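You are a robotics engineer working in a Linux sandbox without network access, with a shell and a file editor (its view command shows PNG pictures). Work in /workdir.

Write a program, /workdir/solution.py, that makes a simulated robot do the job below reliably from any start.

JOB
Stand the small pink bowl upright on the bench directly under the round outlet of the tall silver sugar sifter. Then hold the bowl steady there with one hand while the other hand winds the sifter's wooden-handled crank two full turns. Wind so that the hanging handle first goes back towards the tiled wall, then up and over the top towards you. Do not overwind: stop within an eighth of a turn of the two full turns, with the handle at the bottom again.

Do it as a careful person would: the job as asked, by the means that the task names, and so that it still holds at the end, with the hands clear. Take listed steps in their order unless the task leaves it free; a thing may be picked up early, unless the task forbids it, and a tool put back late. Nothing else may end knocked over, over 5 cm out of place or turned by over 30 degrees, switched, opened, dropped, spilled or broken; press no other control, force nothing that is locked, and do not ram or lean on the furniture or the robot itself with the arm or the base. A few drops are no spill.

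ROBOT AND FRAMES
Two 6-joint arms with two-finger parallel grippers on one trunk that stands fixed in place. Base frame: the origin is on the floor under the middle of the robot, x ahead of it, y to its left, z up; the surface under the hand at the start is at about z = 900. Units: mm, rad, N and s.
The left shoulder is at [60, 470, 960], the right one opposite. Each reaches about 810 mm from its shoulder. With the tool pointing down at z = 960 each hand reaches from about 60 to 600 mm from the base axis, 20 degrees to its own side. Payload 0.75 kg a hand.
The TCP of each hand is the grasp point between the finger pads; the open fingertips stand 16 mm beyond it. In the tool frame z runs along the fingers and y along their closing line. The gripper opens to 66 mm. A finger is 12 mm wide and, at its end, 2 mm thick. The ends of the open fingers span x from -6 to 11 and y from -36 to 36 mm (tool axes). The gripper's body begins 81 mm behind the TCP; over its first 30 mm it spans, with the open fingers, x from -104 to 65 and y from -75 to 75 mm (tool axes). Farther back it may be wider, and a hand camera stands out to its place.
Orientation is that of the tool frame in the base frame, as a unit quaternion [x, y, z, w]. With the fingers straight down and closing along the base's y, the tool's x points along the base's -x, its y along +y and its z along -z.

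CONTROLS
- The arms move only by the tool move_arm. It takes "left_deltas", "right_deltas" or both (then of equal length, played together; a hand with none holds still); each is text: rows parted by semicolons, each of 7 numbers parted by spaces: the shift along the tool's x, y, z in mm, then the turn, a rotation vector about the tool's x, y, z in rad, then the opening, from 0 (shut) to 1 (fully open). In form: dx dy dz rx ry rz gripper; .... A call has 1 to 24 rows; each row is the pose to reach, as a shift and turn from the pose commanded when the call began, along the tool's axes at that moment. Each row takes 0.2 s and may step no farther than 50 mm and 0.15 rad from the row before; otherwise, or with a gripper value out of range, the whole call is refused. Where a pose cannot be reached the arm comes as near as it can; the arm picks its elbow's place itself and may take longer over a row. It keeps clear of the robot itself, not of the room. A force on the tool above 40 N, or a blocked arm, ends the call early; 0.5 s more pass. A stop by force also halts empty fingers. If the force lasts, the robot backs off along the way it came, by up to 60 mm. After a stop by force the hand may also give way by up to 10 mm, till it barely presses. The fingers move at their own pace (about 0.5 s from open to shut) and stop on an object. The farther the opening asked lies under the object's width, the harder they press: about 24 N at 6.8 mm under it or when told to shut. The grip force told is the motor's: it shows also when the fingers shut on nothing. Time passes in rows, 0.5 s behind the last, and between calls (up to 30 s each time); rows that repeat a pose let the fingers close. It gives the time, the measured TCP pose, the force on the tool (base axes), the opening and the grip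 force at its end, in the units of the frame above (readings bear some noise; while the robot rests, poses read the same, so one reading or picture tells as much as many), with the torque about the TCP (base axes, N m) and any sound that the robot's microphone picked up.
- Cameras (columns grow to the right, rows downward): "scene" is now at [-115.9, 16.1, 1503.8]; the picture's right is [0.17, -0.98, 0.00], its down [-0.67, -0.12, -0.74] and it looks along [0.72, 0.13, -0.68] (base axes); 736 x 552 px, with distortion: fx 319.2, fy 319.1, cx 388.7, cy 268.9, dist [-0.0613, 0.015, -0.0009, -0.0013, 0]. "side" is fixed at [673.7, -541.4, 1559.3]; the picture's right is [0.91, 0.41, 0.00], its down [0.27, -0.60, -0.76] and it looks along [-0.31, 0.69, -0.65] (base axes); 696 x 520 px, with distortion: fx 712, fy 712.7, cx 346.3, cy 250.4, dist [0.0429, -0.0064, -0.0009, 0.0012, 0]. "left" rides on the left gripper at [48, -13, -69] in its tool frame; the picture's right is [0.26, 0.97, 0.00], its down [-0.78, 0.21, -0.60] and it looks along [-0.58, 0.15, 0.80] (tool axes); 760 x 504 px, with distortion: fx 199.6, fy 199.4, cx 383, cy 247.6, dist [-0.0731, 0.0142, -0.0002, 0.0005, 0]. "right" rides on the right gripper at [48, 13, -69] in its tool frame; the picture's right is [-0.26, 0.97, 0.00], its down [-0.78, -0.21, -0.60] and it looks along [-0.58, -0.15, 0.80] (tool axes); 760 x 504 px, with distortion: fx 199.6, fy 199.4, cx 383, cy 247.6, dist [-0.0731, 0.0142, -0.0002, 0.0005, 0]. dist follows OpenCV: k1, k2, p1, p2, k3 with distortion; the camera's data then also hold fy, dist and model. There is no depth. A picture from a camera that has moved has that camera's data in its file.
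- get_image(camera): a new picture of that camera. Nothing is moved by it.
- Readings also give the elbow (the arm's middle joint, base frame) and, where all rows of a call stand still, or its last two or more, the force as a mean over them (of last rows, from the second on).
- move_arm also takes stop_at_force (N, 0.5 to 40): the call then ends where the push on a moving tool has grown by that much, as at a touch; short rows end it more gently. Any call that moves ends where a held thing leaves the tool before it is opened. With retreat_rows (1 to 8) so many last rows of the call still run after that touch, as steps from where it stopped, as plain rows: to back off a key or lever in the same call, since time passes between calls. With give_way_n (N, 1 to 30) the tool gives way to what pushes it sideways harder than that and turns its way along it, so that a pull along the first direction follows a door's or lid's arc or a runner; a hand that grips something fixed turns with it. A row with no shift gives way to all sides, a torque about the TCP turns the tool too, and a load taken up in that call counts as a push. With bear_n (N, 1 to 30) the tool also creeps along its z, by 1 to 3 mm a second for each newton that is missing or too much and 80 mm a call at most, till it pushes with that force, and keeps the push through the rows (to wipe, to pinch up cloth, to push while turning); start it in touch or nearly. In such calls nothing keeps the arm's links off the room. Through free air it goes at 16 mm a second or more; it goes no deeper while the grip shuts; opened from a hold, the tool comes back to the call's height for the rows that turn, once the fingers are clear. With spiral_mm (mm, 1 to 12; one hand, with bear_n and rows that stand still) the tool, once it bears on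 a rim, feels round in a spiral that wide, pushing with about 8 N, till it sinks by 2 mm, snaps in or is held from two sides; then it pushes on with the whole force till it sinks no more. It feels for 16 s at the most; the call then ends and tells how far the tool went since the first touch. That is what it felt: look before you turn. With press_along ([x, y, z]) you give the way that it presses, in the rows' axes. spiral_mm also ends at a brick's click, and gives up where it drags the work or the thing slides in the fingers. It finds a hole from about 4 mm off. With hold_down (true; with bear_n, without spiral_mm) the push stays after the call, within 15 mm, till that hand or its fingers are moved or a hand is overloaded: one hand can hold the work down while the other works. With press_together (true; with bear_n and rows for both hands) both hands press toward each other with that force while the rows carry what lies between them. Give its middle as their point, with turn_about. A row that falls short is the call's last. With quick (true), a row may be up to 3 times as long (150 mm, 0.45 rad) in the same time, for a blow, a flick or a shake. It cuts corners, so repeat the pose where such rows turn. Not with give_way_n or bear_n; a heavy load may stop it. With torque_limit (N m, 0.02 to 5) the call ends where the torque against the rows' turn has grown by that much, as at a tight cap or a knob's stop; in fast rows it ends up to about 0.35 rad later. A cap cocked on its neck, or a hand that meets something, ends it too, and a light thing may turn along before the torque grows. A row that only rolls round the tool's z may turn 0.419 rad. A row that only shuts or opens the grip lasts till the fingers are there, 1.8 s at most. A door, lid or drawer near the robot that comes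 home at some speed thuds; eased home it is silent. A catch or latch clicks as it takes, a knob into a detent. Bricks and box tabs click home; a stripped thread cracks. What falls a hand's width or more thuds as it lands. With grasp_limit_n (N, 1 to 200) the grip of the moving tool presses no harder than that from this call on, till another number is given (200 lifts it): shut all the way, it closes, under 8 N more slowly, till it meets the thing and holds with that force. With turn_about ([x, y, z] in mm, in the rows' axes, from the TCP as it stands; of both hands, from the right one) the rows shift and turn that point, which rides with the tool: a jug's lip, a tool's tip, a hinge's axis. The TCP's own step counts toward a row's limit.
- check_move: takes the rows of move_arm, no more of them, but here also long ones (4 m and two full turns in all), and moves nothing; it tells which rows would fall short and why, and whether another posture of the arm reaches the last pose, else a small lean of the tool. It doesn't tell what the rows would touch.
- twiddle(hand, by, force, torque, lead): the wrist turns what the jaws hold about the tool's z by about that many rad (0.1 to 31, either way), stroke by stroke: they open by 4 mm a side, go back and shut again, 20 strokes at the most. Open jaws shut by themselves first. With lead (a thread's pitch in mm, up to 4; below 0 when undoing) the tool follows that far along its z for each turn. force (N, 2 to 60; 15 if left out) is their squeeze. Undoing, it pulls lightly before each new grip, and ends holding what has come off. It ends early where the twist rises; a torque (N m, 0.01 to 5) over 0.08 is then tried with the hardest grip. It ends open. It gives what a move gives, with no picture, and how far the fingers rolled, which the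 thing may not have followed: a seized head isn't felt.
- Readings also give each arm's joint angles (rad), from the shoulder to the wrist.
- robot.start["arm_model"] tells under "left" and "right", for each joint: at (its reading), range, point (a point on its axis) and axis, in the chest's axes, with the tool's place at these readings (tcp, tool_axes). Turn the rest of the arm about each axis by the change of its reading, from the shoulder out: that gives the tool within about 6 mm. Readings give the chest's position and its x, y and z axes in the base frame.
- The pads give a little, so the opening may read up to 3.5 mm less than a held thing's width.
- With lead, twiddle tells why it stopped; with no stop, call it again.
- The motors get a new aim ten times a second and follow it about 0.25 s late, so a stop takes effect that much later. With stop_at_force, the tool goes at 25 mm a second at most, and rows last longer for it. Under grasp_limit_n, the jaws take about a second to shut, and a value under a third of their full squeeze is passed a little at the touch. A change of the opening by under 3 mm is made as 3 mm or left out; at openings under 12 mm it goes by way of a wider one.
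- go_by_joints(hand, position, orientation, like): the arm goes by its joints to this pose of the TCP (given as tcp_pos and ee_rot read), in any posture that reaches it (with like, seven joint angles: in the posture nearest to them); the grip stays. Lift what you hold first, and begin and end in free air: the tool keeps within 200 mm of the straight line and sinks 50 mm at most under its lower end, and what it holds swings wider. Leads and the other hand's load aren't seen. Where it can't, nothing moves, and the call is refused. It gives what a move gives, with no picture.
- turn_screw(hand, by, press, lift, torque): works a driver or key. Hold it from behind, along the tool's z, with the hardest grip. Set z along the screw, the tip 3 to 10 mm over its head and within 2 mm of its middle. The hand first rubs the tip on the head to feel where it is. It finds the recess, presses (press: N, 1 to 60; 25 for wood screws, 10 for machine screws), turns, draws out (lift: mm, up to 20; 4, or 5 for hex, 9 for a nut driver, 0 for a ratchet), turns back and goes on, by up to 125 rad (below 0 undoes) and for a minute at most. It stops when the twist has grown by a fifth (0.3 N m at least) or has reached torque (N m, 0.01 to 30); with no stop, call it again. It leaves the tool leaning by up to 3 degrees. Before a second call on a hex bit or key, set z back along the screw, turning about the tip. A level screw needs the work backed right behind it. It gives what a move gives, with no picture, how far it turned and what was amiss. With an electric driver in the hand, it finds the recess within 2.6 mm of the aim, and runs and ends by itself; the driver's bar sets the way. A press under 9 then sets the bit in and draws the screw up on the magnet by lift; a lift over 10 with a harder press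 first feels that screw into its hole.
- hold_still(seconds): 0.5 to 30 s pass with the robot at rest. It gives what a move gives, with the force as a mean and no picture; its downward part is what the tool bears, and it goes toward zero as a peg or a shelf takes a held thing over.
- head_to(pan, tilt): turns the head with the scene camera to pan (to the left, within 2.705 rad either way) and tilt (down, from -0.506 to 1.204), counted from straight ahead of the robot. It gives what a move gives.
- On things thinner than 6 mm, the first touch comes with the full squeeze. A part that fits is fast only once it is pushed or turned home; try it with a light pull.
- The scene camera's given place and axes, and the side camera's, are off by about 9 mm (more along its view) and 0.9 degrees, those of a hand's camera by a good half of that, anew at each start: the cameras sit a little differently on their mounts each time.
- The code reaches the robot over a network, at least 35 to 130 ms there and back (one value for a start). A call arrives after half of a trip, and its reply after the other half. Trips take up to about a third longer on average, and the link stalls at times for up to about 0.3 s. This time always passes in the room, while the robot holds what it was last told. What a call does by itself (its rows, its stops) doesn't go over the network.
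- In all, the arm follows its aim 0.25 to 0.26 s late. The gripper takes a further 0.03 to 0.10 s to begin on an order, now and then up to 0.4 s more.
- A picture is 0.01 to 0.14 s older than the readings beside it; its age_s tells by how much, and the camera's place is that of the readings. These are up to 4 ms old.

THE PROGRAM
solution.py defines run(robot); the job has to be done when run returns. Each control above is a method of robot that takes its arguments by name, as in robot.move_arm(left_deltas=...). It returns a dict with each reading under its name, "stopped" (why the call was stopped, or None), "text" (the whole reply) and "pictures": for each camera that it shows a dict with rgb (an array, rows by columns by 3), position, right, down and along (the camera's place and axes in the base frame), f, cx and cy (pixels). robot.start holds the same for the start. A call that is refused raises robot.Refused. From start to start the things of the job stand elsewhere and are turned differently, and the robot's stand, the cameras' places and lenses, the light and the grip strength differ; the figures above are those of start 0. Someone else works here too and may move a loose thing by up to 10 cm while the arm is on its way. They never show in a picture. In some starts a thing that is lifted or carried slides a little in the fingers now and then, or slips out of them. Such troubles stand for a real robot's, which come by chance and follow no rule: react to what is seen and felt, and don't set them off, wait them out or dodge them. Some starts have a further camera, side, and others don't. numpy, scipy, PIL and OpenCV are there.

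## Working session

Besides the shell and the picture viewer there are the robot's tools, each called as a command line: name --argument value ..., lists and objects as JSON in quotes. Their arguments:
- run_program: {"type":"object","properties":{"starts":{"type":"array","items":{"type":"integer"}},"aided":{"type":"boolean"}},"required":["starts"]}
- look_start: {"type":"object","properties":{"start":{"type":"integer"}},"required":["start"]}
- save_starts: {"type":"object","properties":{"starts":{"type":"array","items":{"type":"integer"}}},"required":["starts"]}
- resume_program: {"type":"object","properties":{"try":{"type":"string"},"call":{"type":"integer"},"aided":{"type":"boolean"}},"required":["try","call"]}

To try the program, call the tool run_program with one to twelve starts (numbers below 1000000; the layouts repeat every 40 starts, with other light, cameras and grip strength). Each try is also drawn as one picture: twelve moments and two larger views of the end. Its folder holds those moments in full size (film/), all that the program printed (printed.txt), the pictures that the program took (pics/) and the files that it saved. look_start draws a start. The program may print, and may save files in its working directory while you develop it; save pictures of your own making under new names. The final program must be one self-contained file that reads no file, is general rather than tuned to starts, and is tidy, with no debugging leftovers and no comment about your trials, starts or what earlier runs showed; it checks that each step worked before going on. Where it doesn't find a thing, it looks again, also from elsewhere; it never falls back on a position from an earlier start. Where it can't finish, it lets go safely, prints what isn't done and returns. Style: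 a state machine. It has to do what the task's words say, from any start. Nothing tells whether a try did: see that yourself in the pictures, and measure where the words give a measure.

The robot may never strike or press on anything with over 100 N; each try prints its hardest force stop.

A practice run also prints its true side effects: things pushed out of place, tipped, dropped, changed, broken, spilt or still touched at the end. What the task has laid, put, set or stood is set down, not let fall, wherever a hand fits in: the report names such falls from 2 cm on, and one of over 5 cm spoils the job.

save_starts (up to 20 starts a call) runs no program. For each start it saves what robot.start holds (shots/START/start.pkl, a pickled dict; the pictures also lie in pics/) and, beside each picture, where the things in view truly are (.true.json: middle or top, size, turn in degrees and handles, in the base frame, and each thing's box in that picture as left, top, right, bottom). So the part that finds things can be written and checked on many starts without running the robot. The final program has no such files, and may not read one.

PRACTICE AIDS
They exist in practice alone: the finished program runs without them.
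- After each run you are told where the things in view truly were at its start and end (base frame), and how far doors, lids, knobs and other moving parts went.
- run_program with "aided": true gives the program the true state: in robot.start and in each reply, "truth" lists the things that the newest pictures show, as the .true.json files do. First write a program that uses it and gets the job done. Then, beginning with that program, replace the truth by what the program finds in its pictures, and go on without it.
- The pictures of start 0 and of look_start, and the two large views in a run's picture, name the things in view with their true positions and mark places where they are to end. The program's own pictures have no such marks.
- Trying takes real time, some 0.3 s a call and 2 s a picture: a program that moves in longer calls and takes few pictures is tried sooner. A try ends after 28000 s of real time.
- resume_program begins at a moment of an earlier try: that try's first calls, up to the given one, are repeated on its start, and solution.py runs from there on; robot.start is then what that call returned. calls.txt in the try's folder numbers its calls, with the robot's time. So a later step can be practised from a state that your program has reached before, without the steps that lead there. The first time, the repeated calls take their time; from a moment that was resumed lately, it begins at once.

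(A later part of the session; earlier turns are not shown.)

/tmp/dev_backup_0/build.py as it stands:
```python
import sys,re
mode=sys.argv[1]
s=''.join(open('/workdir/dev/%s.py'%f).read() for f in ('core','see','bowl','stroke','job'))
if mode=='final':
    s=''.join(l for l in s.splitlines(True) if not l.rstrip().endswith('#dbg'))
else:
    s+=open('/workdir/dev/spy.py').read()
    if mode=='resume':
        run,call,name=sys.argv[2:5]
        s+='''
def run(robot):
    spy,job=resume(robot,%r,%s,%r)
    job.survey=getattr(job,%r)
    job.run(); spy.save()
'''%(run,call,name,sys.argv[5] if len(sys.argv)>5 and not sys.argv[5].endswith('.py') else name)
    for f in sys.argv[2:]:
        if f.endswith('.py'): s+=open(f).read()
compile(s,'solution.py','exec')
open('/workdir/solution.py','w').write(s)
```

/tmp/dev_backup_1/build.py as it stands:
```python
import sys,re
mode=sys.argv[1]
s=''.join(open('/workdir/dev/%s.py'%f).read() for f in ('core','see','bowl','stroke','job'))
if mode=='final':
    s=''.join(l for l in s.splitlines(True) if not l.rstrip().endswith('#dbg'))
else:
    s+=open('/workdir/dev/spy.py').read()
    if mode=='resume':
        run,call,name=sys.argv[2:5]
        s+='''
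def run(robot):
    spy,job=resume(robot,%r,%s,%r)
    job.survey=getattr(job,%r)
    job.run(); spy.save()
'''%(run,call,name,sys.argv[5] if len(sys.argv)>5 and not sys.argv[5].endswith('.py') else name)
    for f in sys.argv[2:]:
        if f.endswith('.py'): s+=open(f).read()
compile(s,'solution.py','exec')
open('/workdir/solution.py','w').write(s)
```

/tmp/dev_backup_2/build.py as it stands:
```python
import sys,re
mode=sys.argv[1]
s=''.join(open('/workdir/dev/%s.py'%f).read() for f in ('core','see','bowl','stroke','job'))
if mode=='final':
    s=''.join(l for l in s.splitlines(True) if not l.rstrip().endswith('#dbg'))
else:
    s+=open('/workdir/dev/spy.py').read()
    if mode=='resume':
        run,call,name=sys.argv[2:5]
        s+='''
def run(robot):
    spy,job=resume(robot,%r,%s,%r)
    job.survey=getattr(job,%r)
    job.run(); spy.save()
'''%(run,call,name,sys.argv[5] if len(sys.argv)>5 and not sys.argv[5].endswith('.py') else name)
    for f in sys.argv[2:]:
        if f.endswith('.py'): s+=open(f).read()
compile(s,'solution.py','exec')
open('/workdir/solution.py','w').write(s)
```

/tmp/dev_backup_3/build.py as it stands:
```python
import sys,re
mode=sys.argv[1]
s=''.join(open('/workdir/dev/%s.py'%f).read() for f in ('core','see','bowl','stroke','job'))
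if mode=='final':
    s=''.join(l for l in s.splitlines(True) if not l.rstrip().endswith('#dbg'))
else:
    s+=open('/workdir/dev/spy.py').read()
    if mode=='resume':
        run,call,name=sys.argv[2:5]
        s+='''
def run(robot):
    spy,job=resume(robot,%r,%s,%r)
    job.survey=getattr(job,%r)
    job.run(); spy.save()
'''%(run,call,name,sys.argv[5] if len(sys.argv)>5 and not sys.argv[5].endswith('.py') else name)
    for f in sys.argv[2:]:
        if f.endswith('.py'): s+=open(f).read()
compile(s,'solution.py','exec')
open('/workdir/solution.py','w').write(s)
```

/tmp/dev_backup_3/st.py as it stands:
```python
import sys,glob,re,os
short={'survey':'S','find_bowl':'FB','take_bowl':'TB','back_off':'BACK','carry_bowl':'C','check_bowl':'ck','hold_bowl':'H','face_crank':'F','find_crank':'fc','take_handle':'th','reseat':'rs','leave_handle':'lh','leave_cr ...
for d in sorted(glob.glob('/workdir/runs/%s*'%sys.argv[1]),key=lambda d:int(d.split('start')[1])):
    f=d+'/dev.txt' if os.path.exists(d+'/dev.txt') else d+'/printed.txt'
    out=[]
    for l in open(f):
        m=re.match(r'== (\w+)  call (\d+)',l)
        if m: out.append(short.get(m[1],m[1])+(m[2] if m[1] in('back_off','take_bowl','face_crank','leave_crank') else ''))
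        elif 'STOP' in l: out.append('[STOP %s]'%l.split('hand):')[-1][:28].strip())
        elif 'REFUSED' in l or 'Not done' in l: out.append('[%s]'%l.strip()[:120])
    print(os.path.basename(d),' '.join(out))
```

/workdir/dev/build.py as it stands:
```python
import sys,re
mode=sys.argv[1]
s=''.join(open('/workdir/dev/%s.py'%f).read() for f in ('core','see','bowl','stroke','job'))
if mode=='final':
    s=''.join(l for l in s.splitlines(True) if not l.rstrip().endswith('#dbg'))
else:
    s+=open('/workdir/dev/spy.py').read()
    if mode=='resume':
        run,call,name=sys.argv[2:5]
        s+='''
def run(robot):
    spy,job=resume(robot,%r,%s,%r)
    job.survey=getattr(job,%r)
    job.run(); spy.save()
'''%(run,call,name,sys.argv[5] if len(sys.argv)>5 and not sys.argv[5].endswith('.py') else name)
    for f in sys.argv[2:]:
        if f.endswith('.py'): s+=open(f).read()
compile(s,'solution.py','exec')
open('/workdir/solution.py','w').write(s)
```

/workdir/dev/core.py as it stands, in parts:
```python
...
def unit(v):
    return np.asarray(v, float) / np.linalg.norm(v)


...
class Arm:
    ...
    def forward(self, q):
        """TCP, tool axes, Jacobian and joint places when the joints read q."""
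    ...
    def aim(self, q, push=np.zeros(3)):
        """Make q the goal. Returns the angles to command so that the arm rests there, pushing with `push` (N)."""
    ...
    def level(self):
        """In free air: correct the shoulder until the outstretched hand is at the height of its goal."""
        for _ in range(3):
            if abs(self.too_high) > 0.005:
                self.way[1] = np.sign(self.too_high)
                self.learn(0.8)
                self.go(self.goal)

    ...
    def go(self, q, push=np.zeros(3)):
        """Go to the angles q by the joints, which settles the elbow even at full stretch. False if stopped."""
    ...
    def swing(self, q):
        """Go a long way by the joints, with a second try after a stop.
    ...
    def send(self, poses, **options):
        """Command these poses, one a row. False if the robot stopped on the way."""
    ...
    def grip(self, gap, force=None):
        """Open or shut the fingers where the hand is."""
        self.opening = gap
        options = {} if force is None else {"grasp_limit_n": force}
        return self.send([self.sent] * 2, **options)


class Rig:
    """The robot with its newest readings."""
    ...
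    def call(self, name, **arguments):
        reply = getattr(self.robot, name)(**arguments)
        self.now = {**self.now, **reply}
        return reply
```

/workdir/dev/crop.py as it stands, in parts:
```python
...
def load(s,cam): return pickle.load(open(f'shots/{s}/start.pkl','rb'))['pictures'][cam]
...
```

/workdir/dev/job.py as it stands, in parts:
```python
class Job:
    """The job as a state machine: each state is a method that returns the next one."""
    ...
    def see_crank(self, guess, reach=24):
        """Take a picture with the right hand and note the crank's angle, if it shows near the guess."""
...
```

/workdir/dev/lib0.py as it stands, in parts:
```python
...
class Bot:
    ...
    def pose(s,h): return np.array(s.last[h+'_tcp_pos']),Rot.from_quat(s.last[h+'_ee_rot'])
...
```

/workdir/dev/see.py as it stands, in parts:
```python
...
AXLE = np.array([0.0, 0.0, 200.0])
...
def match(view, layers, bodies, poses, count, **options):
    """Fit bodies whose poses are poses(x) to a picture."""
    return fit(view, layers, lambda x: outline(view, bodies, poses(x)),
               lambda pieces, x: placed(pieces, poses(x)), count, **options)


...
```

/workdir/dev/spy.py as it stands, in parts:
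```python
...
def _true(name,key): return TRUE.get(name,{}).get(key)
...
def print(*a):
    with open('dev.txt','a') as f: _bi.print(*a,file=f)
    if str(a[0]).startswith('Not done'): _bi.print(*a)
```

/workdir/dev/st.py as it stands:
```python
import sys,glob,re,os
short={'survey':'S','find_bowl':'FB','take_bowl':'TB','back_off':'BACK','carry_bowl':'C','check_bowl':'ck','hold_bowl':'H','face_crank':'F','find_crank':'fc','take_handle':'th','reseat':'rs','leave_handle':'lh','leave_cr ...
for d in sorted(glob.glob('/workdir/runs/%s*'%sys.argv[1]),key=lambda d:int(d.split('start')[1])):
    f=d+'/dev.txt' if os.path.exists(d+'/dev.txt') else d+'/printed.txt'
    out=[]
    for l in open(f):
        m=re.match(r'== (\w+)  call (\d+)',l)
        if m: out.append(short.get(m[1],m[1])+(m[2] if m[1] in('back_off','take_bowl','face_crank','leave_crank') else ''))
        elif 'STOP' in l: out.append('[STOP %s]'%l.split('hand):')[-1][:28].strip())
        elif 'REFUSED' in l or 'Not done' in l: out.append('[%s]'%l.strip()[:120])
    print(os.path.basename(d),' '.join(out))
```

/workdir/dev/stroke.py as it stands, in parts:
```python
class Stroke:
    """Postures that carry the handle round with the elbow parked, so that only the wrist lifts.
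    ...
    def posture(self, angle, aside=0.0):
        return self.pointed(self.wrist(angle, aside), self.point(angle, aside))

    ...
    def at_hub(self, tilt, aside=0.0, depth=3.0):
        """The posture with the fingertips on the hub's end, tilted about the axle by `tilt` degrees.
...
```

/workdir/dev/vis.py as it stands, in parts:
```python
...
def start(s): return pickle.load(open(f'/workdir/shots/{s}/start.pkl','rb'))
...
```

```bash
cd /workdir && cat > dev/flips.py <<'E'
import sys,glob,pickle,numpy as np
np.set_printoptions(precision=2,suppress=True,linewidth=200)
J=[0,1,3,4,5,6]
for pat in sys.argv[1:]:
  for d in sorted(glob.glob('/workdir/runs/%s*'%pat)):
    log=pickle.load(open(d+'/log.pkl','rb')); now={}; cnt=0
    for i,(n,k,r) in enumerate(log):
        prev=dict(now); now.update(r)
        if n=='go_by_joints' and k['hand']=='right':
            a=np.array(prev['right_joint angles'])[J]; b=np.array(k['like'])[J]; c=np.array(now['right_joint angles'])[J]
            if abs(b-c).max()>0.08 and not r.get('stopped') or b[2]<0.25:
                cnt+=1
                if cnt<7: print(d.split('/')[-1],i,'from',a,'to',b,'got',c)
    if cnt: print('   ',d.split('/')[-1],cnt)
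E
python dev/flips.py 024 031 030; grep -c REFUSED runs/030_start*/dev.txt runs/031*/dev.txt; python dev/st.py 030
```

```text
031_start42 14 from [ 0.63 -0.    1.77 -0.17  0.38  1.52] to [ 0.54 -0.14  1.99 -0.21  0.04  1.61] got [ 0.54 -0.1   1.99 -0.11  0.05  1.51]
    031_start42 1
031_start51 98 from [0.53 1.04 0.44 0.15 0.13 1.57] to [ 0.53  1.03  0.42  0.11 -0.06  1.51] got [ 0.52  1.04  0.45  0.02 -0.04  1.6 ]
    031_start51 1
030_start20 185 from [0.37 1.12 0.37 0.83 0.3  0.49] to [ 0.42  1.11  0.35  0.38 -0.04  0.98] got [ 0.42  1.13  0.36  0.62 -0.03  0.73]
030_start20 186 from [ 0.42  1.13  0.36  0.62 -0.03  0.73] to [ 0.47  1.11  0.35 -0.07 -0.37  1.44] got [ 0.47  1.21  0.13 -0.1  -0.23  1.48]
030_start20 189 from [0.41 1.21 0.27 0.33 0.03 1.14] to [0.34 1.07 0.26 0.87 0.48 0.74] got [0.35 1.16 0.15 0.8  0.52 0.83]
030_start20 191 from [0.35 1.18 0.3  0.87 0.48 0.74] to [0.28 1.   0.3  1.42 0.94 0.35] got [0.28 1.09 0.13 1.35 0.95 0.46]
030_start20 192 from [0.28 1.09 0.13 1.35 0.95 0.46] to [0.28 1.03 0.36 1.42 0.94 0.35] got [0.28 1.18 0.1  1.31 0.97 0.52]
030_start20 193 from [0.28 1.18 0.1  1.31 0.97 0.52] to [0.5  0.96 0.34 0.95 0.51 0.83] got [0.49 1.04 0.3  0.93 0.54 0.86]
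    030_start20 23
030_start23 174 from [0.37 1.12 0.36 0.8  0.29 0.5 ] to [ 0.42  1.1   0.35  0.35 -0.07  0.96] got [ 0.42  1.14  0.32  0.65 -0.03  0.67]
030_start23 175 from [ 0.42  1.14  0.32  0.65 -0.03  0.67] to [ 0.47  1.11  0.35 -0.1  -0.4   1.43] got [ 0.47  1.23  0.1  -0.15 -0.26  1.49]
030_start23 177 from [ 0.47  1.23  0.1  -0.15 -0.26  1.49] to [ 0.49  1.05  0.34 -0.06 -0.34  1.4 ] got [ 0.48  1.24  0.05 -0.12 -0.19  1.47]
030_start23 178 from [ 0.48  1.24  0.05 -0.12 -0.19  1.47] to [ 0.49  1.11  0.34 -0.06 -0.34  1.4 ] got [ 0.48  1.23  0.11 -0.07 -0.21  1.42]
030_start23 180 from [ 0.48  1.23  0.11 -0.07 -0.21  1.42] to [ 0.52  1.03  0.34 -0.   -0.18  1.4 ] got [ 0.51  1.23  0.06 -0.05 -0.04  1.44]
030_start23 181 from [ 0.51  1.23  0.06 -0.05 -0.04  1.44] to [ 0.54  1.01  0.34  0.01 -0.09  1.42] got [ 0.54  1.19  0.07 -0.02  0.06  1.45]
    030_start23 34
030_start3 178 from [0.35 1.13 0.35 0.83 0.27 0.46] to [ 0.4   1.12  0.35  0.36 -0.11  0.94] got [ 0.4   1.15  0.32  0.52 -0.08  0.79]
030_start3 356 from [0.35 1.13 0.37 0.84 0.26 0.45] to [ 0.4   1.12  0.35  0.36 -0.1   0.94] got [ 0.4   1.16  0.29  0.65 -0.05  0.65]
030_start3 357 from [ 0.4   1.16  0.29  0.65 -0.05  0.65] to [ 0.45  1.12  0.35 -0.1  -0.46  1.41] got [ 0.45  1.28  0.11 -0.11 -0.34  1.43]
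030_start3 378 from [0.35 1.14 0.36 0.82 0.24 0.45] to [ 0.4   1.12  0.35  0.32 -0.15  0.95] got [ 0.4   1.19  0.25  0.57 -0.08  0.7 ]
030_start3 379 from [ 0.4   1.19  0.25  0.57 -0.08  0.7 ] to [ 0.45  1.12  0.35 -0.16 -0.52  1.43] got [ 0.45  1.28  0.12 -0.18 -0.41  1.47]
030_start3 381 from [ 0.45  1.28  0.12 -0.18 -0.41  1.47] to [ 0.46  1.07  0.34 -0.18 -0.53  1.42] got [ 0.46  1.27  0.07 -0.23 -0.39  1.48]
    030_start3 9
030_start33 231 from [0.35 1.12 0.37 0.85 0.27 0.53] to [ 0.4   1.12  0.35  0.37 -0.09  1.02] got [ 0.4   1.15  0.32  0.6  -0.06  0.79]
030_start33 234 from [ 0.45  1.16  0.35 -0.09 -0.43  1.49] to [0.38 1.06 0.34 0.48 0.04 0.98] got [0.38 1.12 0.35 0.3  0.04 1.16]
030_start33 253 from [0.35 1.12 0.37 0.83 0.28 0.54] to [ 0.4   1.12  0.35  0.37 -0.09  1.02] got [ 0.4   1.16  0.31  0.57 -0.05  0.83]
030_start33 256 from [ 0.45  1.16  0.36 -0.09 -0.43  1.5 ] to [0.38 1.06 0.34 0.47 0.04 1.01] got [0.38 1.12 0.35 0.31 0.04 1.17]
030_start33 276 from [0.35 1.12 0.36 0.84 0.29 0.53] to [ 0.4   1.11  0.35  0.37 -0.08  1.01] got [ 0.4   1.14  0.32  0.61 -0.05  0.78]
030_start33 279 from [ 0.45  1.15  0.37 -0.08 -0.43  1.48] to [0.38 1.05 0.34 0.47 0.04 1.  ] got [0.39 1.12 0.33 0.3  0.04 1.16]
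    030_start33 33
runs/030_start12/dev.txt:0
runs/030_start20/dev.txt:0
runs/030_start23/dev.txt:12
runs/030_start3/dev.txt:0
runs/030_start33/dev.txt:14
runs/031_start40/dev.txt:0
runs/031_start42/dev.txt:0
runs/031_start48/dev.txt:0
runs/031_start49/dev.txt:0
runs/031_start50/dev.txt:0
runs/031_start51/dev.txt:0
runs/031_start56/dev.txt:0
runs/031_start57/dev.txt:0
runs/031_start67/dev.txt:0
runs/031_start72/dev.txt:0
030_start3 S FB TB22 C ck H F48 fc th lh76 fc th lh90 fc HUB lh110 fc HUB HUB HUB HUB lh172 fc th lh188 fc th lh210 fc th lh250 [STOP the force on the tool passe] fc th lh270 fc HUB lh290 fc HUB HUB HUB HUB lh350 fc HUB lh372 fc th lh388 fc th lh405 fc th lh441 fc END
030_start12 S FB TB23 C ck TB39 C ck H F76 fc END [STOP the force on the tool passe] [Not done: the far side of the crank's circle is out of reach, and so is its hub. The crank has gone 1 of 720 degrees.]
030_start20 S FB TB20 C ck TB37 C ck H F57 fc th rs lh90 fc HUB HUB HUB HUB HUB HUB lh179 fc HUB [STOP the force on the tool passe] lh203 [STOP the force on the tool passe] fc HUB [STOP the force on the tool passe] HUB HUB lh261 fc HUB END [STOP the force on the tool passe] [STOP the force on the tool passe] [Not done: no success in the step turn_hub. The crank has gone 105 of 720 degrees.]
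030_start23 S FB TB20 BACK28 TB32 C ck H F55 fc th rs lh88 fc HUB lh107 fc HUB HUB HUB HUB lh168 fc th [REFUSED go it found no way there; nothing moved] [REFUSED go it found no way there; nothing moved] lh185 fc th [REFUSED go it found no way there; nothing moved] [REFUSED go it found no way there; nothing moved] lh199 fc th [REFUSED go it found no way there; nothing moved] [REFUSED go it found no way there; nothing moved] rs [REFUSED go it found no way there; nothing moved] [REFUSED go it found no way there; nothing moved] rs [REFUSED go it found no way there; nothing moved] [REFUSED go it found no way there; nothing moved] rs lh231 fc th rs lh256 fc th rs lh305 fc HUB lh325 fc HUB HUB HUB HUB lh386 fc HUB lh408 fc th [REFUSED go it found no way there; nothing moved] [REFUSED go it found no way there; nothing moved] lh425 fc th lh442 fc th lh454 fc th [STOP the held thing left the too] lh468 fc th rs lh492 fc th lh528 fc END
030_start33 S FB TB19 C [STOP the held thing left the too] BACK32 TB36 C ck H F59 fc th lh89 fc HUB lh109 fc HUB HUB HUB HUB HUB HUB HUB HUB lh225 fc HUB lh247 fc HUB lh270 fc HUB lh292 fc th lh309 fc th lh326 fc th lh341 fc th lh356 fc th lh375 fc th lh418 fc th lh432 fc HUB lh451 fc HUB HUB HUB HUB HUB HUB HUB HUB HUB lh575 fc HUB lh597 fc th [REFUSED go it found no way there; nothing moved] [REFUSED go it found no way there; nothing moved] lh616 fc HUB lh638 fc th [REFUSED go it found no way there; nothing moved] [REFUSED go it found no way there; nothing moved] rs [REFUSED go it found no way there; nothing moved] [REFUSED go it found no way there; nothing moved] rs [REFUSED go it found no way there; nothing moved] [REFUSED go it found no way there; nothing moved] rs [REFUSED go it found no way there; nothing moved] [REFUSED go it found no way there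; nothing moved] rs [REFUSED go it found no way there; nothing moved] [REFUSED go it found no way there; nothing moved] rs [REFUSED go it found no way there; nothing moved] [REFUSED go it found no way there; nothing moved] rs lh691 fc th lh710 fc th lh746 fc END
```

```bash
cd /workdir && for s in 3 23 33 20; do echo "== $s"; python - <<E
import re
out=[]
for l in open('runs/030_start$s/dev.txt'):
    m=re.match(r'== (\w+)',l)
    if m: st={'turn_hub':'H','find_crank':'f','take_handle':'t'}.get(m[1],'w'); first=True
    m=re.search(r'^\s+(\d+) r .*clear ([\d.]+).*angle (\S+)( score ([\d.]+))? \(true (\S+)\)',l)
    if m and m[6]!='None':
        t=float(m[6]); 
        if 30<t%360<175 and first: out.append('%s%s:%.0f%s(%s)'%(st,m[1],t%360,'%+.0f'%(float(m[3])-t) if m[3]!='None' else 'X',m[5][1:] if m[5] else ''))
        first=st=='f'
print(' '.join(out))
E
done; cat dev/replay.py; cat dev/vis.py | head -20
```

```text
== 3
f81:36+0(.51) t84:36+1(.53) f95:51+1(.54) H110:78+0(.21) f118:78+0(.55) H134:101+1(.44) H148:131+1(.40) H160:135+0(.40) H172:136-0(.41) f180:136+0(.50) t182:136+0(.53) f193:139+1(.55) t197:139+1(.52) f275:37+0(.50) H290:80+0(.27) f298:80+0(.56) H313:102+0(.42) H326:131-0(.39) H338:134-0(.42) H350:135-0(.41) f358:135-15(.49) H372:154-33(.19) f380:154-2(.47) t382:154-5(.31) f393:165+0(.47) t399:165+0(.50)
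== 23
w84:30+0(.44) f93:37+0(.54) H107:80+0(.23) f115:80+0(.55) H129:102+0(.39) H142:131+0(.39) H154:134+0(.40) H168:135-0(.41) f176:135+2(.50) t179:135+1(.46) f190:138+11(.35) t193:138+1(.51) f204:140+0(.53) t207:140+10(.34) w219:146-1(.46) w225:145-1(.45) w231:143+1(.40) f236:143+1(.51) t240:143+1(.52) w252:161+0(.45) f310:36+0(.54) H325:80-0(.25) f333:80+0(.52) H347:103-0(.41) H360:131-0(.39) H374:134-0(.41) H386:135+1(.43) f394:135-5(.35) H408:136+0(.42) f416:136+2(.48) t419:136+10(.31) f430:140+1(.51) t436:140+0(.52) f447:142+0(.54) t451:142+10(.35) f459:141+1(.51) t462:141+10(.37) f473:148+1(.50) t477:148+1(.52) w489:169-1(.47)
== 33
f94:49+0(.50) H109:74+0(.24) f117:74-0(.53) H131:80-0(.38) H144:94+0(.39) H160:98+0(.42) H173:104-0(.41) H186:122+0(.40) H200:131+0(.42) H213:133+0(.42) H225:133+0(.42) f233:133-2(.47) H247:133+1(.43) f255:133-5(.33) H270:134+0(.40) f278:134-6(.33) H292:134+0(.42) f300:134-0(.49) t302:134+10(.30) f314:135+10(.34) t319:135+11(.32) f331:135+11(.31) t335:135+1(.43) f346:139+8(.39) t349:139+9(.32) f361:140+0(.49) t365:140+6(.31) f423:31+1(.48) t426:31-0(.48) f437:44+1(.49) H451:78-0(.24) f459:78-1(.53) H474:85+0(.37) H487:95-0(.42) H500:100+0(.42) H513:105+0(.43) H526:120+0(.41) H539:129-0(.42) H551:132-0(.41) H563:133-0(.43) H575:134+0(.41) f583:134-4(.31) H597:134+0(.41) f605:134+1(.48) t610:134+1(.50) f621:138+0(.50) H638:138+0(.42) f646:138-1(.48) t649:138+5(.30) w661:140+0(.44) w667:140-0(.46) w673:140+1(.46) w679:141+0(.46) w685:141+0(.46) w691:142+0(.47) f696:141+1(.53) t700:141+7(.33)
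== 20
f95:36+0(.52) H110:78+1(.29) H123:94+0(.35) H136:95+7(.31) H150:96+6(.30) H165:96+9(.29) H179:96+22(.21) f187:96+10(.62) H203:96+24(.21) f215:96X() f217:96-1(.62) H235:96-0(.36) H248:96+7(.30) H261:96+20(.22) f269:96+8(.60) H284:97+8(.31)
exec(open('/workdir/dev/vis.py').read())
class Fake:
    def __init__(s,st): s.start=st
LAST={}
def note_sifter(eye,seen,lean,angle,clearness,z): LAST.update(clear=clearness,z=z,angle=angle,n=len(outline(eye.view,[SIFTER],[(lean,seen)])[0]))
def replay(run,side,last=10**9,only=None):
    log=pickle.load(open('/workdir/runs/%s/log.pkl'%run,'rb')); st=dict(log[0][2]); st['pictures']={}
    for c in ('left','right'):
        j=json.load(open('/workdir/runs/%s/pics/000_%s.json'%(run,c))); j['rgb']=cv2.imread('/workdir/runs/%s/pics/000_%s.png'%(run,c))[:,:,::-1]; st['pictures'][c]=j
    rig=Rig(Fake(st)); arm=getattr(rig,side); eye=Eye(arm); pics=runpics(run,side)
    S=np.array(pics[0][3]['sugar sifter stand']['top']); eye.expect(S+[5,8,-4],10)
    for i,pic,now,T in pics:
        if i>last or (only and not only(i)): continue
        rig.now=now; rig.call=lambda *a,**k:{'pictures':{side:pic}}
        eye.look(); tr=T['sugar sifter crank']['now']; t=time.time()
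        a=eye.sight(tr+(5 if side=='right' else 0),7 if side=='right' else 1)
        z=LAST['z']
        print('%4d'%i,'z',z[:3],np.degrees(z[3:]),'clear %.2f n %3d'%(LAST['clear'],LAST['n']),'ang err %5.1f'%(LAST['angle']-tr),'crank %.2f'%(0 if a is None else eye.crank_scores([a])[0]),'off',np.degrees(arm.offsets),'spot',eye.spot-S,'res',eye.seen-eye.spot,np.degrees(rotvec(eye.lean)),'%.1fs'%(time.time()-t))
if __name__=='__main__':
    replay(sys.argv[1],sys.argv[2])
import sys,pickle,json,glob,time
for f in ('core','see'): exec(open('/workdir/dev/%s.py'%f).read())
np.set_printoptions(precision=1,suppress=True,linewidth=220)
def start(s): return pickle.load(open(f'/workdir/shots/{s}/start.pkl','rb'))
def truth(s):
    th={}
    for f in glob.glob(f'/workdir/shots/{s}/pics/*.true.json'):
        for t in json.load(open(f))['things']: th[t['name']]=t
    return th
def draw(view,sets,box=None,z=1.5,text=''):
    im=np.clip(view.rgb[:,:,::-1]*(200/view.white),0,255).astype(np.uint8)
    im=cv2.resize(im,None,fx=z,fy=z,interpolation=cv2.INTER_CUBIC)
    for pts,c in zip(sets,[(0,255,0),(255,255,0),(255,0,255),(0,255,255)]):
        for u,v in (view.project(pts.mean(1))+0.5)*z-0.5: cv2.circle(im,(int(round(u)),int(round(v))),1,c,-1)
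    if box is not None:
        u,v,w,h=box; im=cv2.getRectSubPix(im,(int(w*z),int(h*z)),(float(u*z),float(v*z)))
    cv2.putText(im,text,(4,14),0,0.45,(0,255,255),1)
    return im
def sheet(ims,n,out='/tmp/a.png'):
    ims=list(ims)
```

```bash
cd /workdir && grep "hub gap" runs/030_start{3,23,33,20}/dev.txt | awk '{print $1,$NF}' | sort | uniq -c; grep "== turn_hub" runs/030_start20/dev.txt | head -5; cat dev/e6.py | head -40; python - <<'E'
exec(open('/workdir/dev/vis.py').read())
exec(open('/workdir/dev/stroke.py').read())
np.set_printoptions(precision=2)
class Fake:
    def __init__(s,st): s.start=st
rig=Rig(Fake(start(3))); arm=rig.right
st=Stroke(arm,np.array([690,70,900.])); print(st.elbow,st.far,st.beyond,arm.straight,arm.wrist_reach,arm.hand_length)
for d in (0,3,7,10):
  for t in (-24,-18,-9,0,9,20,24):
    q=st.at_hub(t,0,d); p,R=arm.forward(q)[:2]; z=R[:,2]
    print(d,t,q,'tilt %.1f yaw %.1f'%(np.degrees(np.arctan2(z[2],z[0]))-12.5,np.degrees(np.arcsin(z[1]))),p+R@[5,0,15]-st.spot-AXLE)
for a in (0.25,0.6,1):
  for t in (-40,-18,0,20): print(a,t,st.at_hub(t,a))
for ph in (0,30,60,100,105,130,160): print(ph,st.posture(ph,1),st.posture(ph,0))
E
```

```text
      1 runs/030_start20/dev.txt: 20
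      9 runs/030_start20/dev.txt: 21
      1 runs/030_start20/dev.txt: 22
      1 runs/030_start23/dev.txt: 28
      9 runs/030_start23/dev.txt: 29
      1 runs/030_start23/dev.txt: 30
     11 runs/030_start3/dev.txt: 33
      1 runs/030_start33/dev.txt: 23
     23 runs/030_start33/dev.txt: 24
== turn_hub  call 95 t=110
== turn_hub  call 110 t=130
== turn_hub  call 123 t=148
== turn_hub  call 136 t=165
== turn_hub  call 150 t=183
def run(robot):
    spy,rig=resumed(robot,'008_start5',37)
    try: job(rig)
    finally: spy.save()
def job(rig):
    R=rig.right
    def crank():
        return things(rig.call('get_image',camera='right')).get('sugar sifter crank',{}).get('now')
    s=Stroke(R,[590,20-112,1100]); F=5.0
    def on(a):
        R.opening=50/66
        if a==0: R.swing(s.posture(a,70))
        else: R.follow(s.flip(a+360,70))
        R.follow([s.posture(a,d) for d in (50,30,15,0)]); print('at',R.position-s.point(a),crank())
        R.grip(0,5); print('gripped',R.gap,R.position-s.point(a),crank())
    def off(a):
        R.follow([s.posture(a)]*2); R.grip(50); R.follow([s.posture(a,d) for d in (20,45,70)]); print('off',crank())
    def wind(a,end):
        nonlocal F
        got=a
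        while a<end:
            to=min(a+30,end); aa=np.linspace(a,to,5)[1:]
            push=[]
            for x in aa:
                t=np.array([np.cos(np.radians(x)),0,np.sin(np.radians(x))]); y=R.forward(s.posture(x))[1][:,1]; c=t@y
                push.append(F*(y*c+0.25*t)/(c*c+0.25))
            ok=R.follow([s.posture(x) for x in aa],push); a=to
            got,ac,dp=s.angle(R.position,R.frame,to)
            print('to %.0f got %.0f across %.1f depth %.1f dy %.1f'%(to,got,ac,dp,R.position[1]-s.centre[1]),'true',crank(),'f',np.round(rig.now['right_force']),R.gap,'dq',np.round((R.angles-s.posture(to))*1000))
            if not ok: return None
        return got
    on(0); a=wind(0,200)
    if a is None: return
    off(a); a-=360; on(a); a=wind(a,200)
    if a is None: return
    off(a); a-=360; on(a); a=wind(a,0)
    if a is None: return
    off(a); rig.call('get_image',camera='side')
0.3564033453598622 102.5374740062791 37 0.19607523872869237 605.8577303291565 199.7152723253783
0 -24 [0.59 1.01 0.36 0.46 0.39 1.25] tilt -24.0 yaw 43.3 [ -0.  -64.9  -0. ]
0 -18 [0.55 1.04 0.36 0.96 0.4  0.7 ] tilt -18.0 yaw 50.3 [  0.  -64.9  -0. ]
0 -9 [0.53 1.07 0.36 1.34 0.42 0.21] tilt -9.0 yaw 54.0 [ -0.  -64.9   0. ]
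0 0 [ 0.52  1.11  0.36  1.63  0.44 -0.19] tilt 0.0 yaw 54.9 [ -0.  -64.9   0. ]
0 9 [ 0.52  1.14  0.36  1.9   0.47 -0.57] tilt 9.0 yaw 54.0 [ -0.  -64.9  -0. ]
0 20 [ 0.54  1.19  0.36  2.31  0.51 -1.11] tilt 20.0 yaw 48.8 [ -0.  -64.9   0. ]
0 24 [ 0.57  1.21  0.36  2.59  0.53 -1.43] tilt 24.0 yaw 43.3 [ -0.  -64.9  -0. ]
3 -24 [0.63 1.01 0.36 0.11 0.37 1.59] tilt -23.8 yaw 37.7 [  1.47 -63.69  -0.78]
3 -18 [0.57 1.04 0.36 0.85 0.36 0.81] tilt -18.0 yaw 47.7 [  2.01 -62.68  -0.19]
3 -9 [0.54 1.07 0.36 1.32 0.38 0.24] tilt -9.0 yaw 52.1 [  1.84 -62.53   0.11]
3 0 [ 0.53  1.11  0.36  1.65  0.4  -0.21] tilt 0.0 yaw 53.3 [  1.75 -62.5    0.39]
3 9 [ 0.54  1.14  0.36  1.96  0.43 -0.63] tilt 9.0 yaw 52.1 [  1.71 -62.53   0.68]
3 20 [ 0.56  1.19  0.36  2.45  0.48 -1.25] tilt 20.0 yaw 45.7 [  1.77 -62.75   1.13]
3 24 [ 0.6   1.23  0.36  2.86  0.52 -1.67] tilt 23.9 yaw 37.5 [  1.02 -63.69   1.33]
7 -24 [0.63 1.01 0.36 0.09 0.35 1.6 ] tilt -23.3 yaw 37.5 [  2.25 -62.99  -2.2 ]
7 -18 [0.6  1.04 0.36 0.53 0.29 1.11] tilt -18.0 yaw 42.6 [  5.13 -60.17  -0.49]
7 -9 [0.56 1.08 0.36 1.26 0.31 0.29] tilt -9.0 yaw 49.2 [  4.56 -59.6    0.28]
7 0 [ 0.55  1.11  0.36  1.68  0.34 -0.24] tilt 0.0 yaw 50.6 [  4.33 -59.49   0.96]
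7 9 [ 0.55  1.14  0.36  2.06  0.38 -0.73] tilt 9.0 yaw 49.2 [  4.25 -59.6    1.68]
7 20 [ 0.61  1.21  0.36  2.88  0.45 -1.65] tilt 20.0 yaw 37.3 [  4.4  -60.86   2.96]
7 24 [ 0.6   1.22  0.36  2.86  0.51 -1.68] tilt 23.4 yaw 37.5 [  1.12 -62.98   2.95]
10 -24 [0.63 1.01 0.36 0.09 0.35 1.61] tilt -23.0 yaw 37.4 [  2.79 -62.49  -3.23]
10 -18 [0.64 1.04 0.36 0.07 0.25 1.56] tilt -17.8 yaw 37.3 [  7.03 -59.51  -1.03]
10 -9 [0.58 1.08 0.36 1.19 0.25 0.36] tilt -9.0 yaw 46.5 [  6.87 -57.65   0.42]
10 0 [ 0.57  1.11  0.36  1.73  0.29 -0.29] tilt 0.0 yaw 48.2 [  6.5  -57.44   1.45]
10 9 [ 0.57  1.15  0.36  2.19  0.33 -0.85] tilt 9.0 yaw 46.5 [  6.41 -57.65   2.53]
10 20 [ 0.62  1.21  0.36  2.92  0.44 -1.68] tilt 19.7 yaw 36.6 [  4.5  -60.55   4.02]
10 24 [ 0.61  1.22  0.36  2.86  0.5  -1.68] tilt 23.1 yaw 37.4 [  1.17 -62.49   4.12]
0.25 -40 [0.55 0.95 0.36 0.36 0.63 1.53]
0.25 -18 [0.47 1.04 0.36 1.2  0.58 0.48]
0.25 0 [ 0.46  1.1   0.36  1.59  0.6  -0.14]
0.25 20 [ 0.46  1.16  0.36  2.01  0.64 -0.82]
0.6 -40 [0.43 0.96 0.36 0.81 0.76 1.14]
0.6 -18 [0.37 1.05 0.36 1.34 0.79 0.36]
0.6 0 [ 0.37  1.09  0.36  1.57  0.8  -0.11]
0.6 20 [ 0.37  1.14  0.36  1.82  0.83 -0.64]
1 -40 [0.3  0.99 0.36 1.13 0.95 0.88]
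1 -18 [0.28 1.05 0.36 1.42 0.96 0.31]
1 0 [ 0.27  1.08  0.36  1.57  0.97 -0.1 ]
1 20 [ 0.28  1.12  0.36  1.73  0.99 -0.55]
0 [0.43 1.   0.36 0.4  0.95 1.67] [0.55 1.06 0.36 0.33 0.63 1.6 ]
30 [0.44 1.04 0.36 0.34 0.65 1.52] [0.56 1.11 0.36 0.06 0.32 1.65]
60 [0.47 1.07 0.36 0.08 0.35 1.6 ] [0.54 1.15 0.36 0.   0.01 1.54]
100 [0.47 1.05 0.36 0.01 0.15 1.56] [ 0.53  1.11  0.36 -0.   -0.09  1.46]
105 [ 0.46  1.15  0.36 -0.06 -0.31  1.44] [ 0.53  1.1   0.36 -0.   -0.09  1.46]
130 [ 0.47  1.13  0.36 -0.12 -0.4   1.44] [ 0.54  1.06  0.36 -0.   -0.09  1.43]
160 [ 0.45  1.14  0.36 -0.34 -0.65  1.52] [ 0.55  1.09  0.36 -0.09 -0.37  1.37]
```

```bash
cd /workdir && cat > dev/x1.py <<'E'

def trial(self):
    arm, stroke = self.right, self.stroke
    def crank(): return _true('sugar sifter crank','now')
    def one(name, depth=3, mode='go', n=4, push=0, shift=(0,0,0), lo=-18, hi=20, **opt):
        keep=stroke.spot; stroke.spot=keep+np.array(shift,float)
        arm.swing(stroke.at_hub(lo - 6, 0.25)); arm.go(stroke.at_hub(lo, 0.18)); arm.level()
        arm.go(stroke.at_hub(lo, 0, depth)); arm.grip(0,200); a=crank(); g=[arm.gap]
        qs=[stroke.at_hub(t,0,depth) for t in np.linspace(lo,hi,n+1)[1:]]
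        f=push*unit(arm.position-arm.shoulder)
        if mode=='go':
            for q in qs: arm.go(q,f); g.append((arm.gap,crank()))
        else:
            arm.send([arm.pose(arm.aim(q,f)) for q in qs],**opt); g.append(arm.gap)
        print(name,a,'->',crank(),g,'err',np.round((arm.angles-arm.goal)*1000),self.rig.now['right_force'],self.rig.now['right_ft_torque'])
        if name in('base','deep'): self.rig.call('get_image',camera='right')
        arm.grip(46); arm.go(stroke.at_hub(20, 0.25)); stroke.spot=keep
    one('base')
    one('rows',mode='rows',n=8)
    one('slow',mode='rows',n=24)
    one('push',push=15)
    one('pull',push=-15)
    one('in',shift=(-3,4,0))
    one('shallow push',depth=-1,push=15)
    one('up',shift=(0,0,5))
    one('down',shift=(0,0,-5))
    one('deep',depth=8,lo=-16,hi=18)
    one('deep2',depth=12,lo=-10,hi=16)
    for t,a in ((20,0.25),(0,0.6),(0,1),(-24,0.25),(-24,0.6)):
        arm.swing(stroke.at_hub(t,a)); print('view',t,a); self.see_crank(crank()); 
    return None
Job.trial=trial
E
python dev/build.py resume 030_start20 136 turn_hub trial dev/x1.py
```

```text
(no output)
```

resume_program --try "030_start20" --call 136 --aided true

```text
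start 20: the program ran to its end; ended at 364 s after 141 calls; force stops 1, the hardest at 57 N; side effects: pink bowl is still touched; picture: runs/032_start20/film.png
truly, at the start (base frame, mm): small bowl middle [602.0, 29.0, 928.0], turned -127.0 degrees; sugar sifter stand top [690.0, 70.0, 900.0], turned 180.0 degrees; sugar sifter crank middle [690.0, -15.0, 1033.0], turned to 0.0 degrees (shut 0.0, open 360.0); egg wash bowl middle [490.0, -150.0, 920.0], turned 180.0 degrees; plum pastry middle [469.0, 260.0, 915.0]; chilled pie in its tin middle [612.0, -150.0, 915.0], turned 180.0 degrees
truly, at the end (base frame, mm): small bowl middle [698.0, 73.0, 929.0], turned -100.0 degrees; sugar sifter stand top [690.0, 70.0, 900.0], turned 180.0 degrees; sugar sifter crank middle [754.0, -15.0, 1119.0], turned to 106.4 degrees (shut 0.0, open 360.0); chilled pie in its tin middle [612.0, -150.0, 915.0], turned 180.0 degrees; glazing brush middle [785.0, -160.0, 906.0], turned -90.0 degrees; plum pastry middle [469.0, 260.0, 915.0]; egg wash bowl middle [490.0, -150.0, 920.0], turned 180.0 degrees; poppy seed mill crank middle [690.0, 395.0, 1033.0], turned to 0.0 degrees (shut 0.0, open 360.0); dough ball middle [810.0, -330.0, 919.0]; small steel bowl middle [690.0, 480.0, 930.0], turned 180.0 degrees; rolling pin middle [630.0, -450.0, 928.0], turned -90.0 degrees; dough ball middle [810.0, -450.0, 920.0]
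truly, parts that move: sugar sifter crank turns from 0 (shut) to 360 (open) degrees: 0 at the start, -2 to 106.4 on the way, 106.4 at the end; poppy seed mill crank turns from 0 (shut) to 360 (open) degrees: 0 at the start, 0 to 0 on the way, 0 at the end; nozzle drawer slides from 0 (shut) to 370 (open) mm: 0 at the start, 0 to 0 on the way, 0 at the end
```

```bash
cd /workdir && cat runs/032_start20/dev.txt | cut -c1-260; ls runs/032_start20 runs/032_start20/pics; cat dev/tile.py
```

```text
== trial  call 136 t=166
base 95.4 -> 96.5 [21.1, (21.6, 95.4), (21.4, 95.4), (21.3, 95.5), (21.6, 96.5)] err [ -2.  -5.   5. -10.   4.  13.] [-2.1, -2.3, 6.5] [-0.35, 0.41, -0.16]
rows 96.5 -> 96.7 [21.1, 21.8] err [ -2. -16.  23.  -3.   6.  -1.] [13.2, 11.0, 8.2] [-0.23, 0.35, -0.18]
slow 96.7 -> 96.8 [21.1, 21.6] err [ -0. -16.  24.  -3.   6.  -2.] [8.3, 7.4, 6.9] [-0.29, 0.33, -0.12]
push 96.8 -> 97.7 [21.1, (21.6, 96.8), (21.4, 96.8), (21.1, 96.9), (21.6, 97.7)] err [ -0.   0. -10.  -8. -13.  19.] [6.0, 5.7, 6.8] [-0.33, 0.51, -0.1]
pull 97.7 -> 97.8 [21.1, (21.6, 97.7), (21.4, 97.8), (21.1, 97.8), (21.4, 97.8)] err [ -0.  -5.   9. -15.  10.  15.] [-1.3, -2.1, 6.3] [-0.34, 0.37, -0.13]
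in 97.8 -> 97.9 [21.0, (21.6, 97.8), (21.4, 97.8), (21.1, 97.9), (21.4, 97.9)] err [ -1.  -5.   7. -11.  -3.  14.] [8.6, 6.8, 7.1] [-0.33, 0.38, -0.1]
shallow push 97.9 -> 98.0 [21.1, (21.6, 97.9), (21.6, 97.9), (21.1, 98.0), (21.4, 98.0)] err [  2.   0. -10.  -5. -12.  18.] [6.8, 6.0, 8.5] [-0.26, 0.42, -0.3]
up 98.0 -> 99.5 [21.0, (21.6, 98.0), (21.4, 98.0), (21.1, 98.1), (21.4, 99.5)] err [-1.  4. -3. -9. -7. 12.] [-13.0, -12.4, 5.3] [-0.32, 0.36, -0.1]
down 99.5 -> 99.6 [21.1, (21.4, 99.6), (21.6, 99.6), (21.1, 99.6), (21.4, 99.6)] err [ -1.  -2. -10. -11.  -1.  17.] [-9.7, -10.8, 8.4] [-0.31, 0.41, -0.14]
deep 99.6 -> 102.6 [21.0, (21.1, 99.7), (21.1, 99.7), (21.0, 99.7), (21.1, 102.6)] err [ -1.  -5.   2.  -9. -11.  17.] [9.7, 7.7, 6.8] [-0.29, 0.49, -0.15]
   STOP call 263 stopped (right hand): the force on the tool passed its limit at 57 N (the readings are from after the stop); the commanded pose is now the measured on
deep2 102.6 -> 106.4 [20.8, (19.1, 102.5), (19.2, 102.5), (18.8, 105.7), (20.4, 106.4)] err [0. 0. 0. 0. 0. 0.] [8.0, 10.4, -1.4] [0.21, -0.06, 0.0]
view 20 0.25
  267 r z [-0.  0.  1.] [-0.2  0.4 -0.2] clear 0.52 n 917 spot [ 4.  2. -0.] angle 107 score 0.44 (true 106.4)
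view 0 0.6
  270 r z [-1.  0. -1.] [-0.2  0.3  0. ] clear 0.51 n 857 spot [3. 2. 0.] angle 106 score 0.45 (true 106.4)
view 0 1
  272 r z [-1. -1.  2.] [-0.4  1.1  0. ] clear 0.49 n 911 spot [3. 2. 0.] angle 107 score 0.43 (true 106.4)
view -24 0.25
  275 r z [-1. -1.  1.] [-0.2 -0.2 -0.1] clear 0.36 n 812 spot [3. 2. 0.] angle 107 score 0.36 (true 106.4)
view -24 0.6
  277 r z [-1.  1. -2.] [-0.1  0.   0.1] clear 0.38 n 850 spot [3. 2. 0.] angle 107 score 0.37 (true 106.4)
runs/032_start20:
calls.txt
dev.txt
film
film.png
log.pkl
ov_267.jpg
ov_270.jpg
ov_272.jpg
ov_275.jpg
ov_277.jpg
pics
printed.txt
solution.py
states.pkl

runs/032_start20/pics:
162_right.json
162_right.png
175_right.json
175_right.png
290_right.json
290_right.png
307_right.json
307_right.png
310_right.json
310_right.png
312_right.json
312_right.png
316_right.json
316_right.png
318_right.json
318_right.png
import sys, cv2, numpy as np, os
out=sys.argv[1]; n=int(sys.argv[2]); w=int(sys.argv[3]); ims=[]
for f in sys.argv[4:]:
    im=cv2.imread(f); h=int(w*0.72); s=min(w/im.shape[1],h/im.shape[0])
    im=cv2.resize(im,None,fx=s,fy=s,interpolation=cv2.INTER_AREA if s<1 else cv2.INTER_CUBIC); o=np.zeros((h,w,3),np.uint8); o[:im.shape[0],:im.shape[1]]=im[:h,:w]
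    cv2.putText(o,f.replace('runs/','')[-44:],(5,16),0,0.5,(0,255,0),1); ims.append(o)
while len(ims)%n: ims.append(ims[0]*0)
cv2.imwrite(out,np.vstack([np.hstack(ims[i:i+n]) for i in range(0,len(ims),n)]))
```

```bash
cd /workdir && python dev/tile.py /tmp/a.png 2 760 runs/032_start20/pics/175_right.png runs/032_start20/pics/290_right.png runs/032_start20/pics/310_right.png runs/032_start20/pics/312_right.png
```

```text
(no output)
```

View /tmp/a.png

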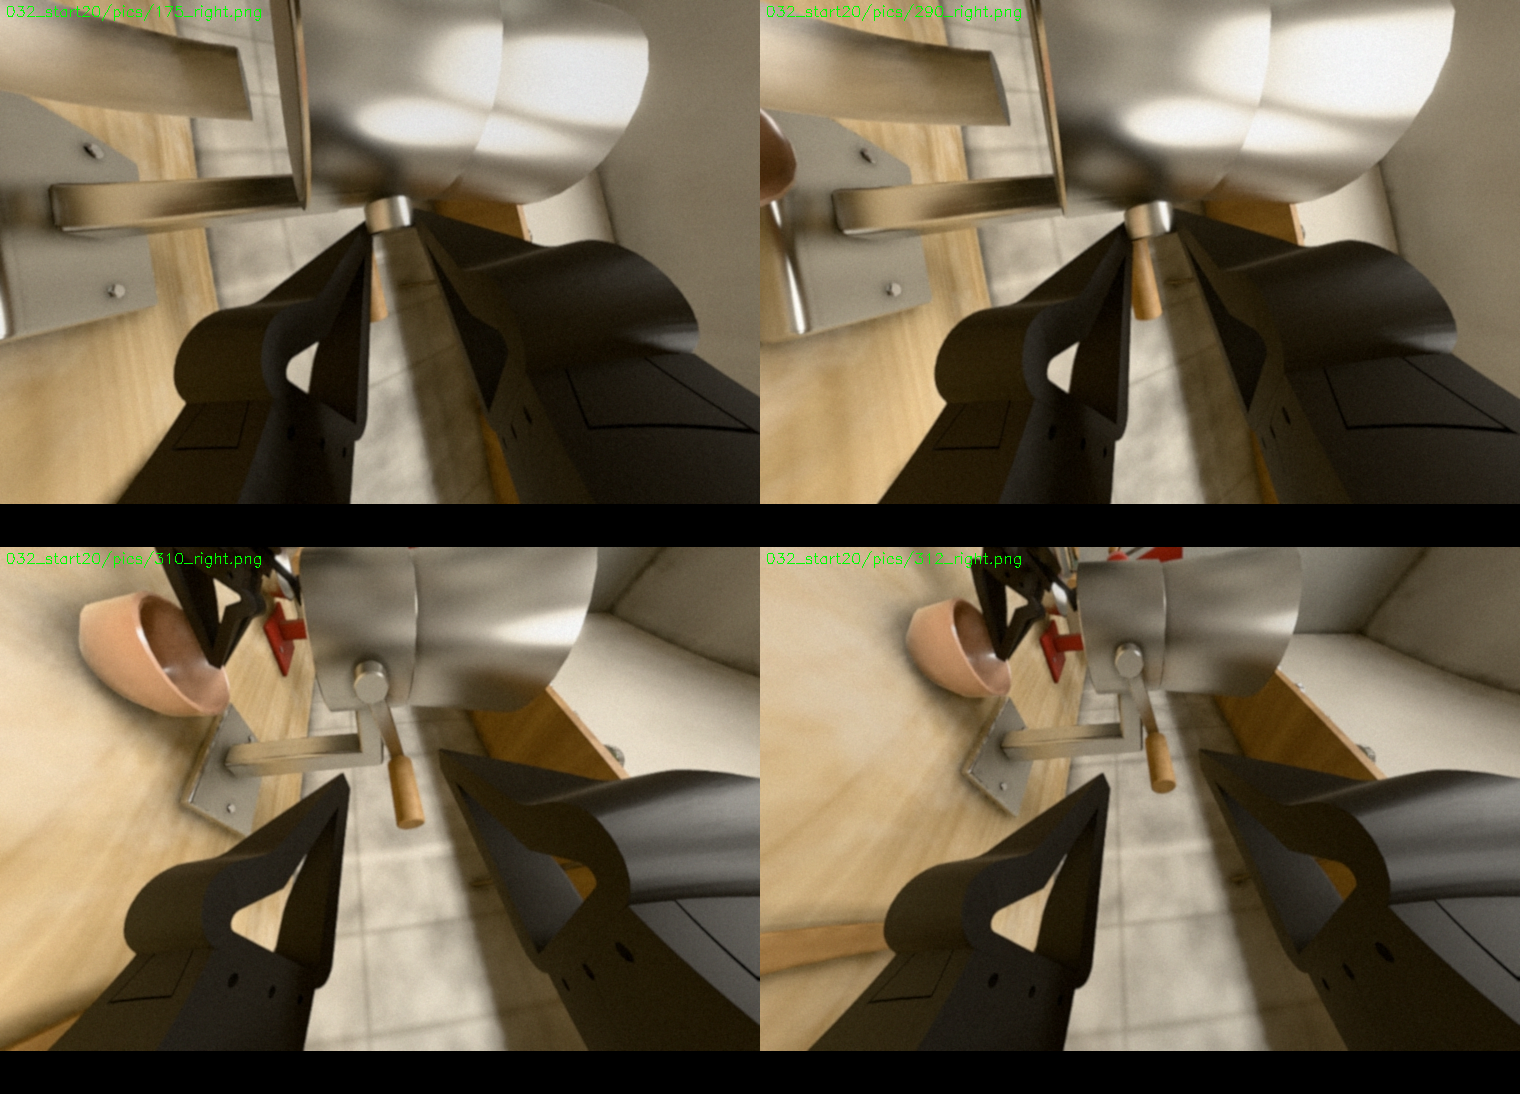

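```bash
cd /workdir && ls shots/31/pics runs/032_start20/film; python dev/tile.py /tmp/a.png 2 760 start0/pics/000_side.png shots/31/pics/000_scene.png $(ls runs/032_start20/film/* | tail -2)
```

```text
runs/032_start20/film:
00_0s.png
01_24s.png
02_41s.png
03_65s.png
04_88s.png
05_112s.png
06_134s.png
07_169s.png
08_211s.png
09_262s.png
10_307s.png
11_364s.png

shots/31/pics:
000_left.json
000_left.png
000_left.true.json
000_right.json
000_right.png
000_right.true.json
000_scene.json
000_scene.png
000_scene.true.json
000_side.json
000_side.png
000_side.true.json
```

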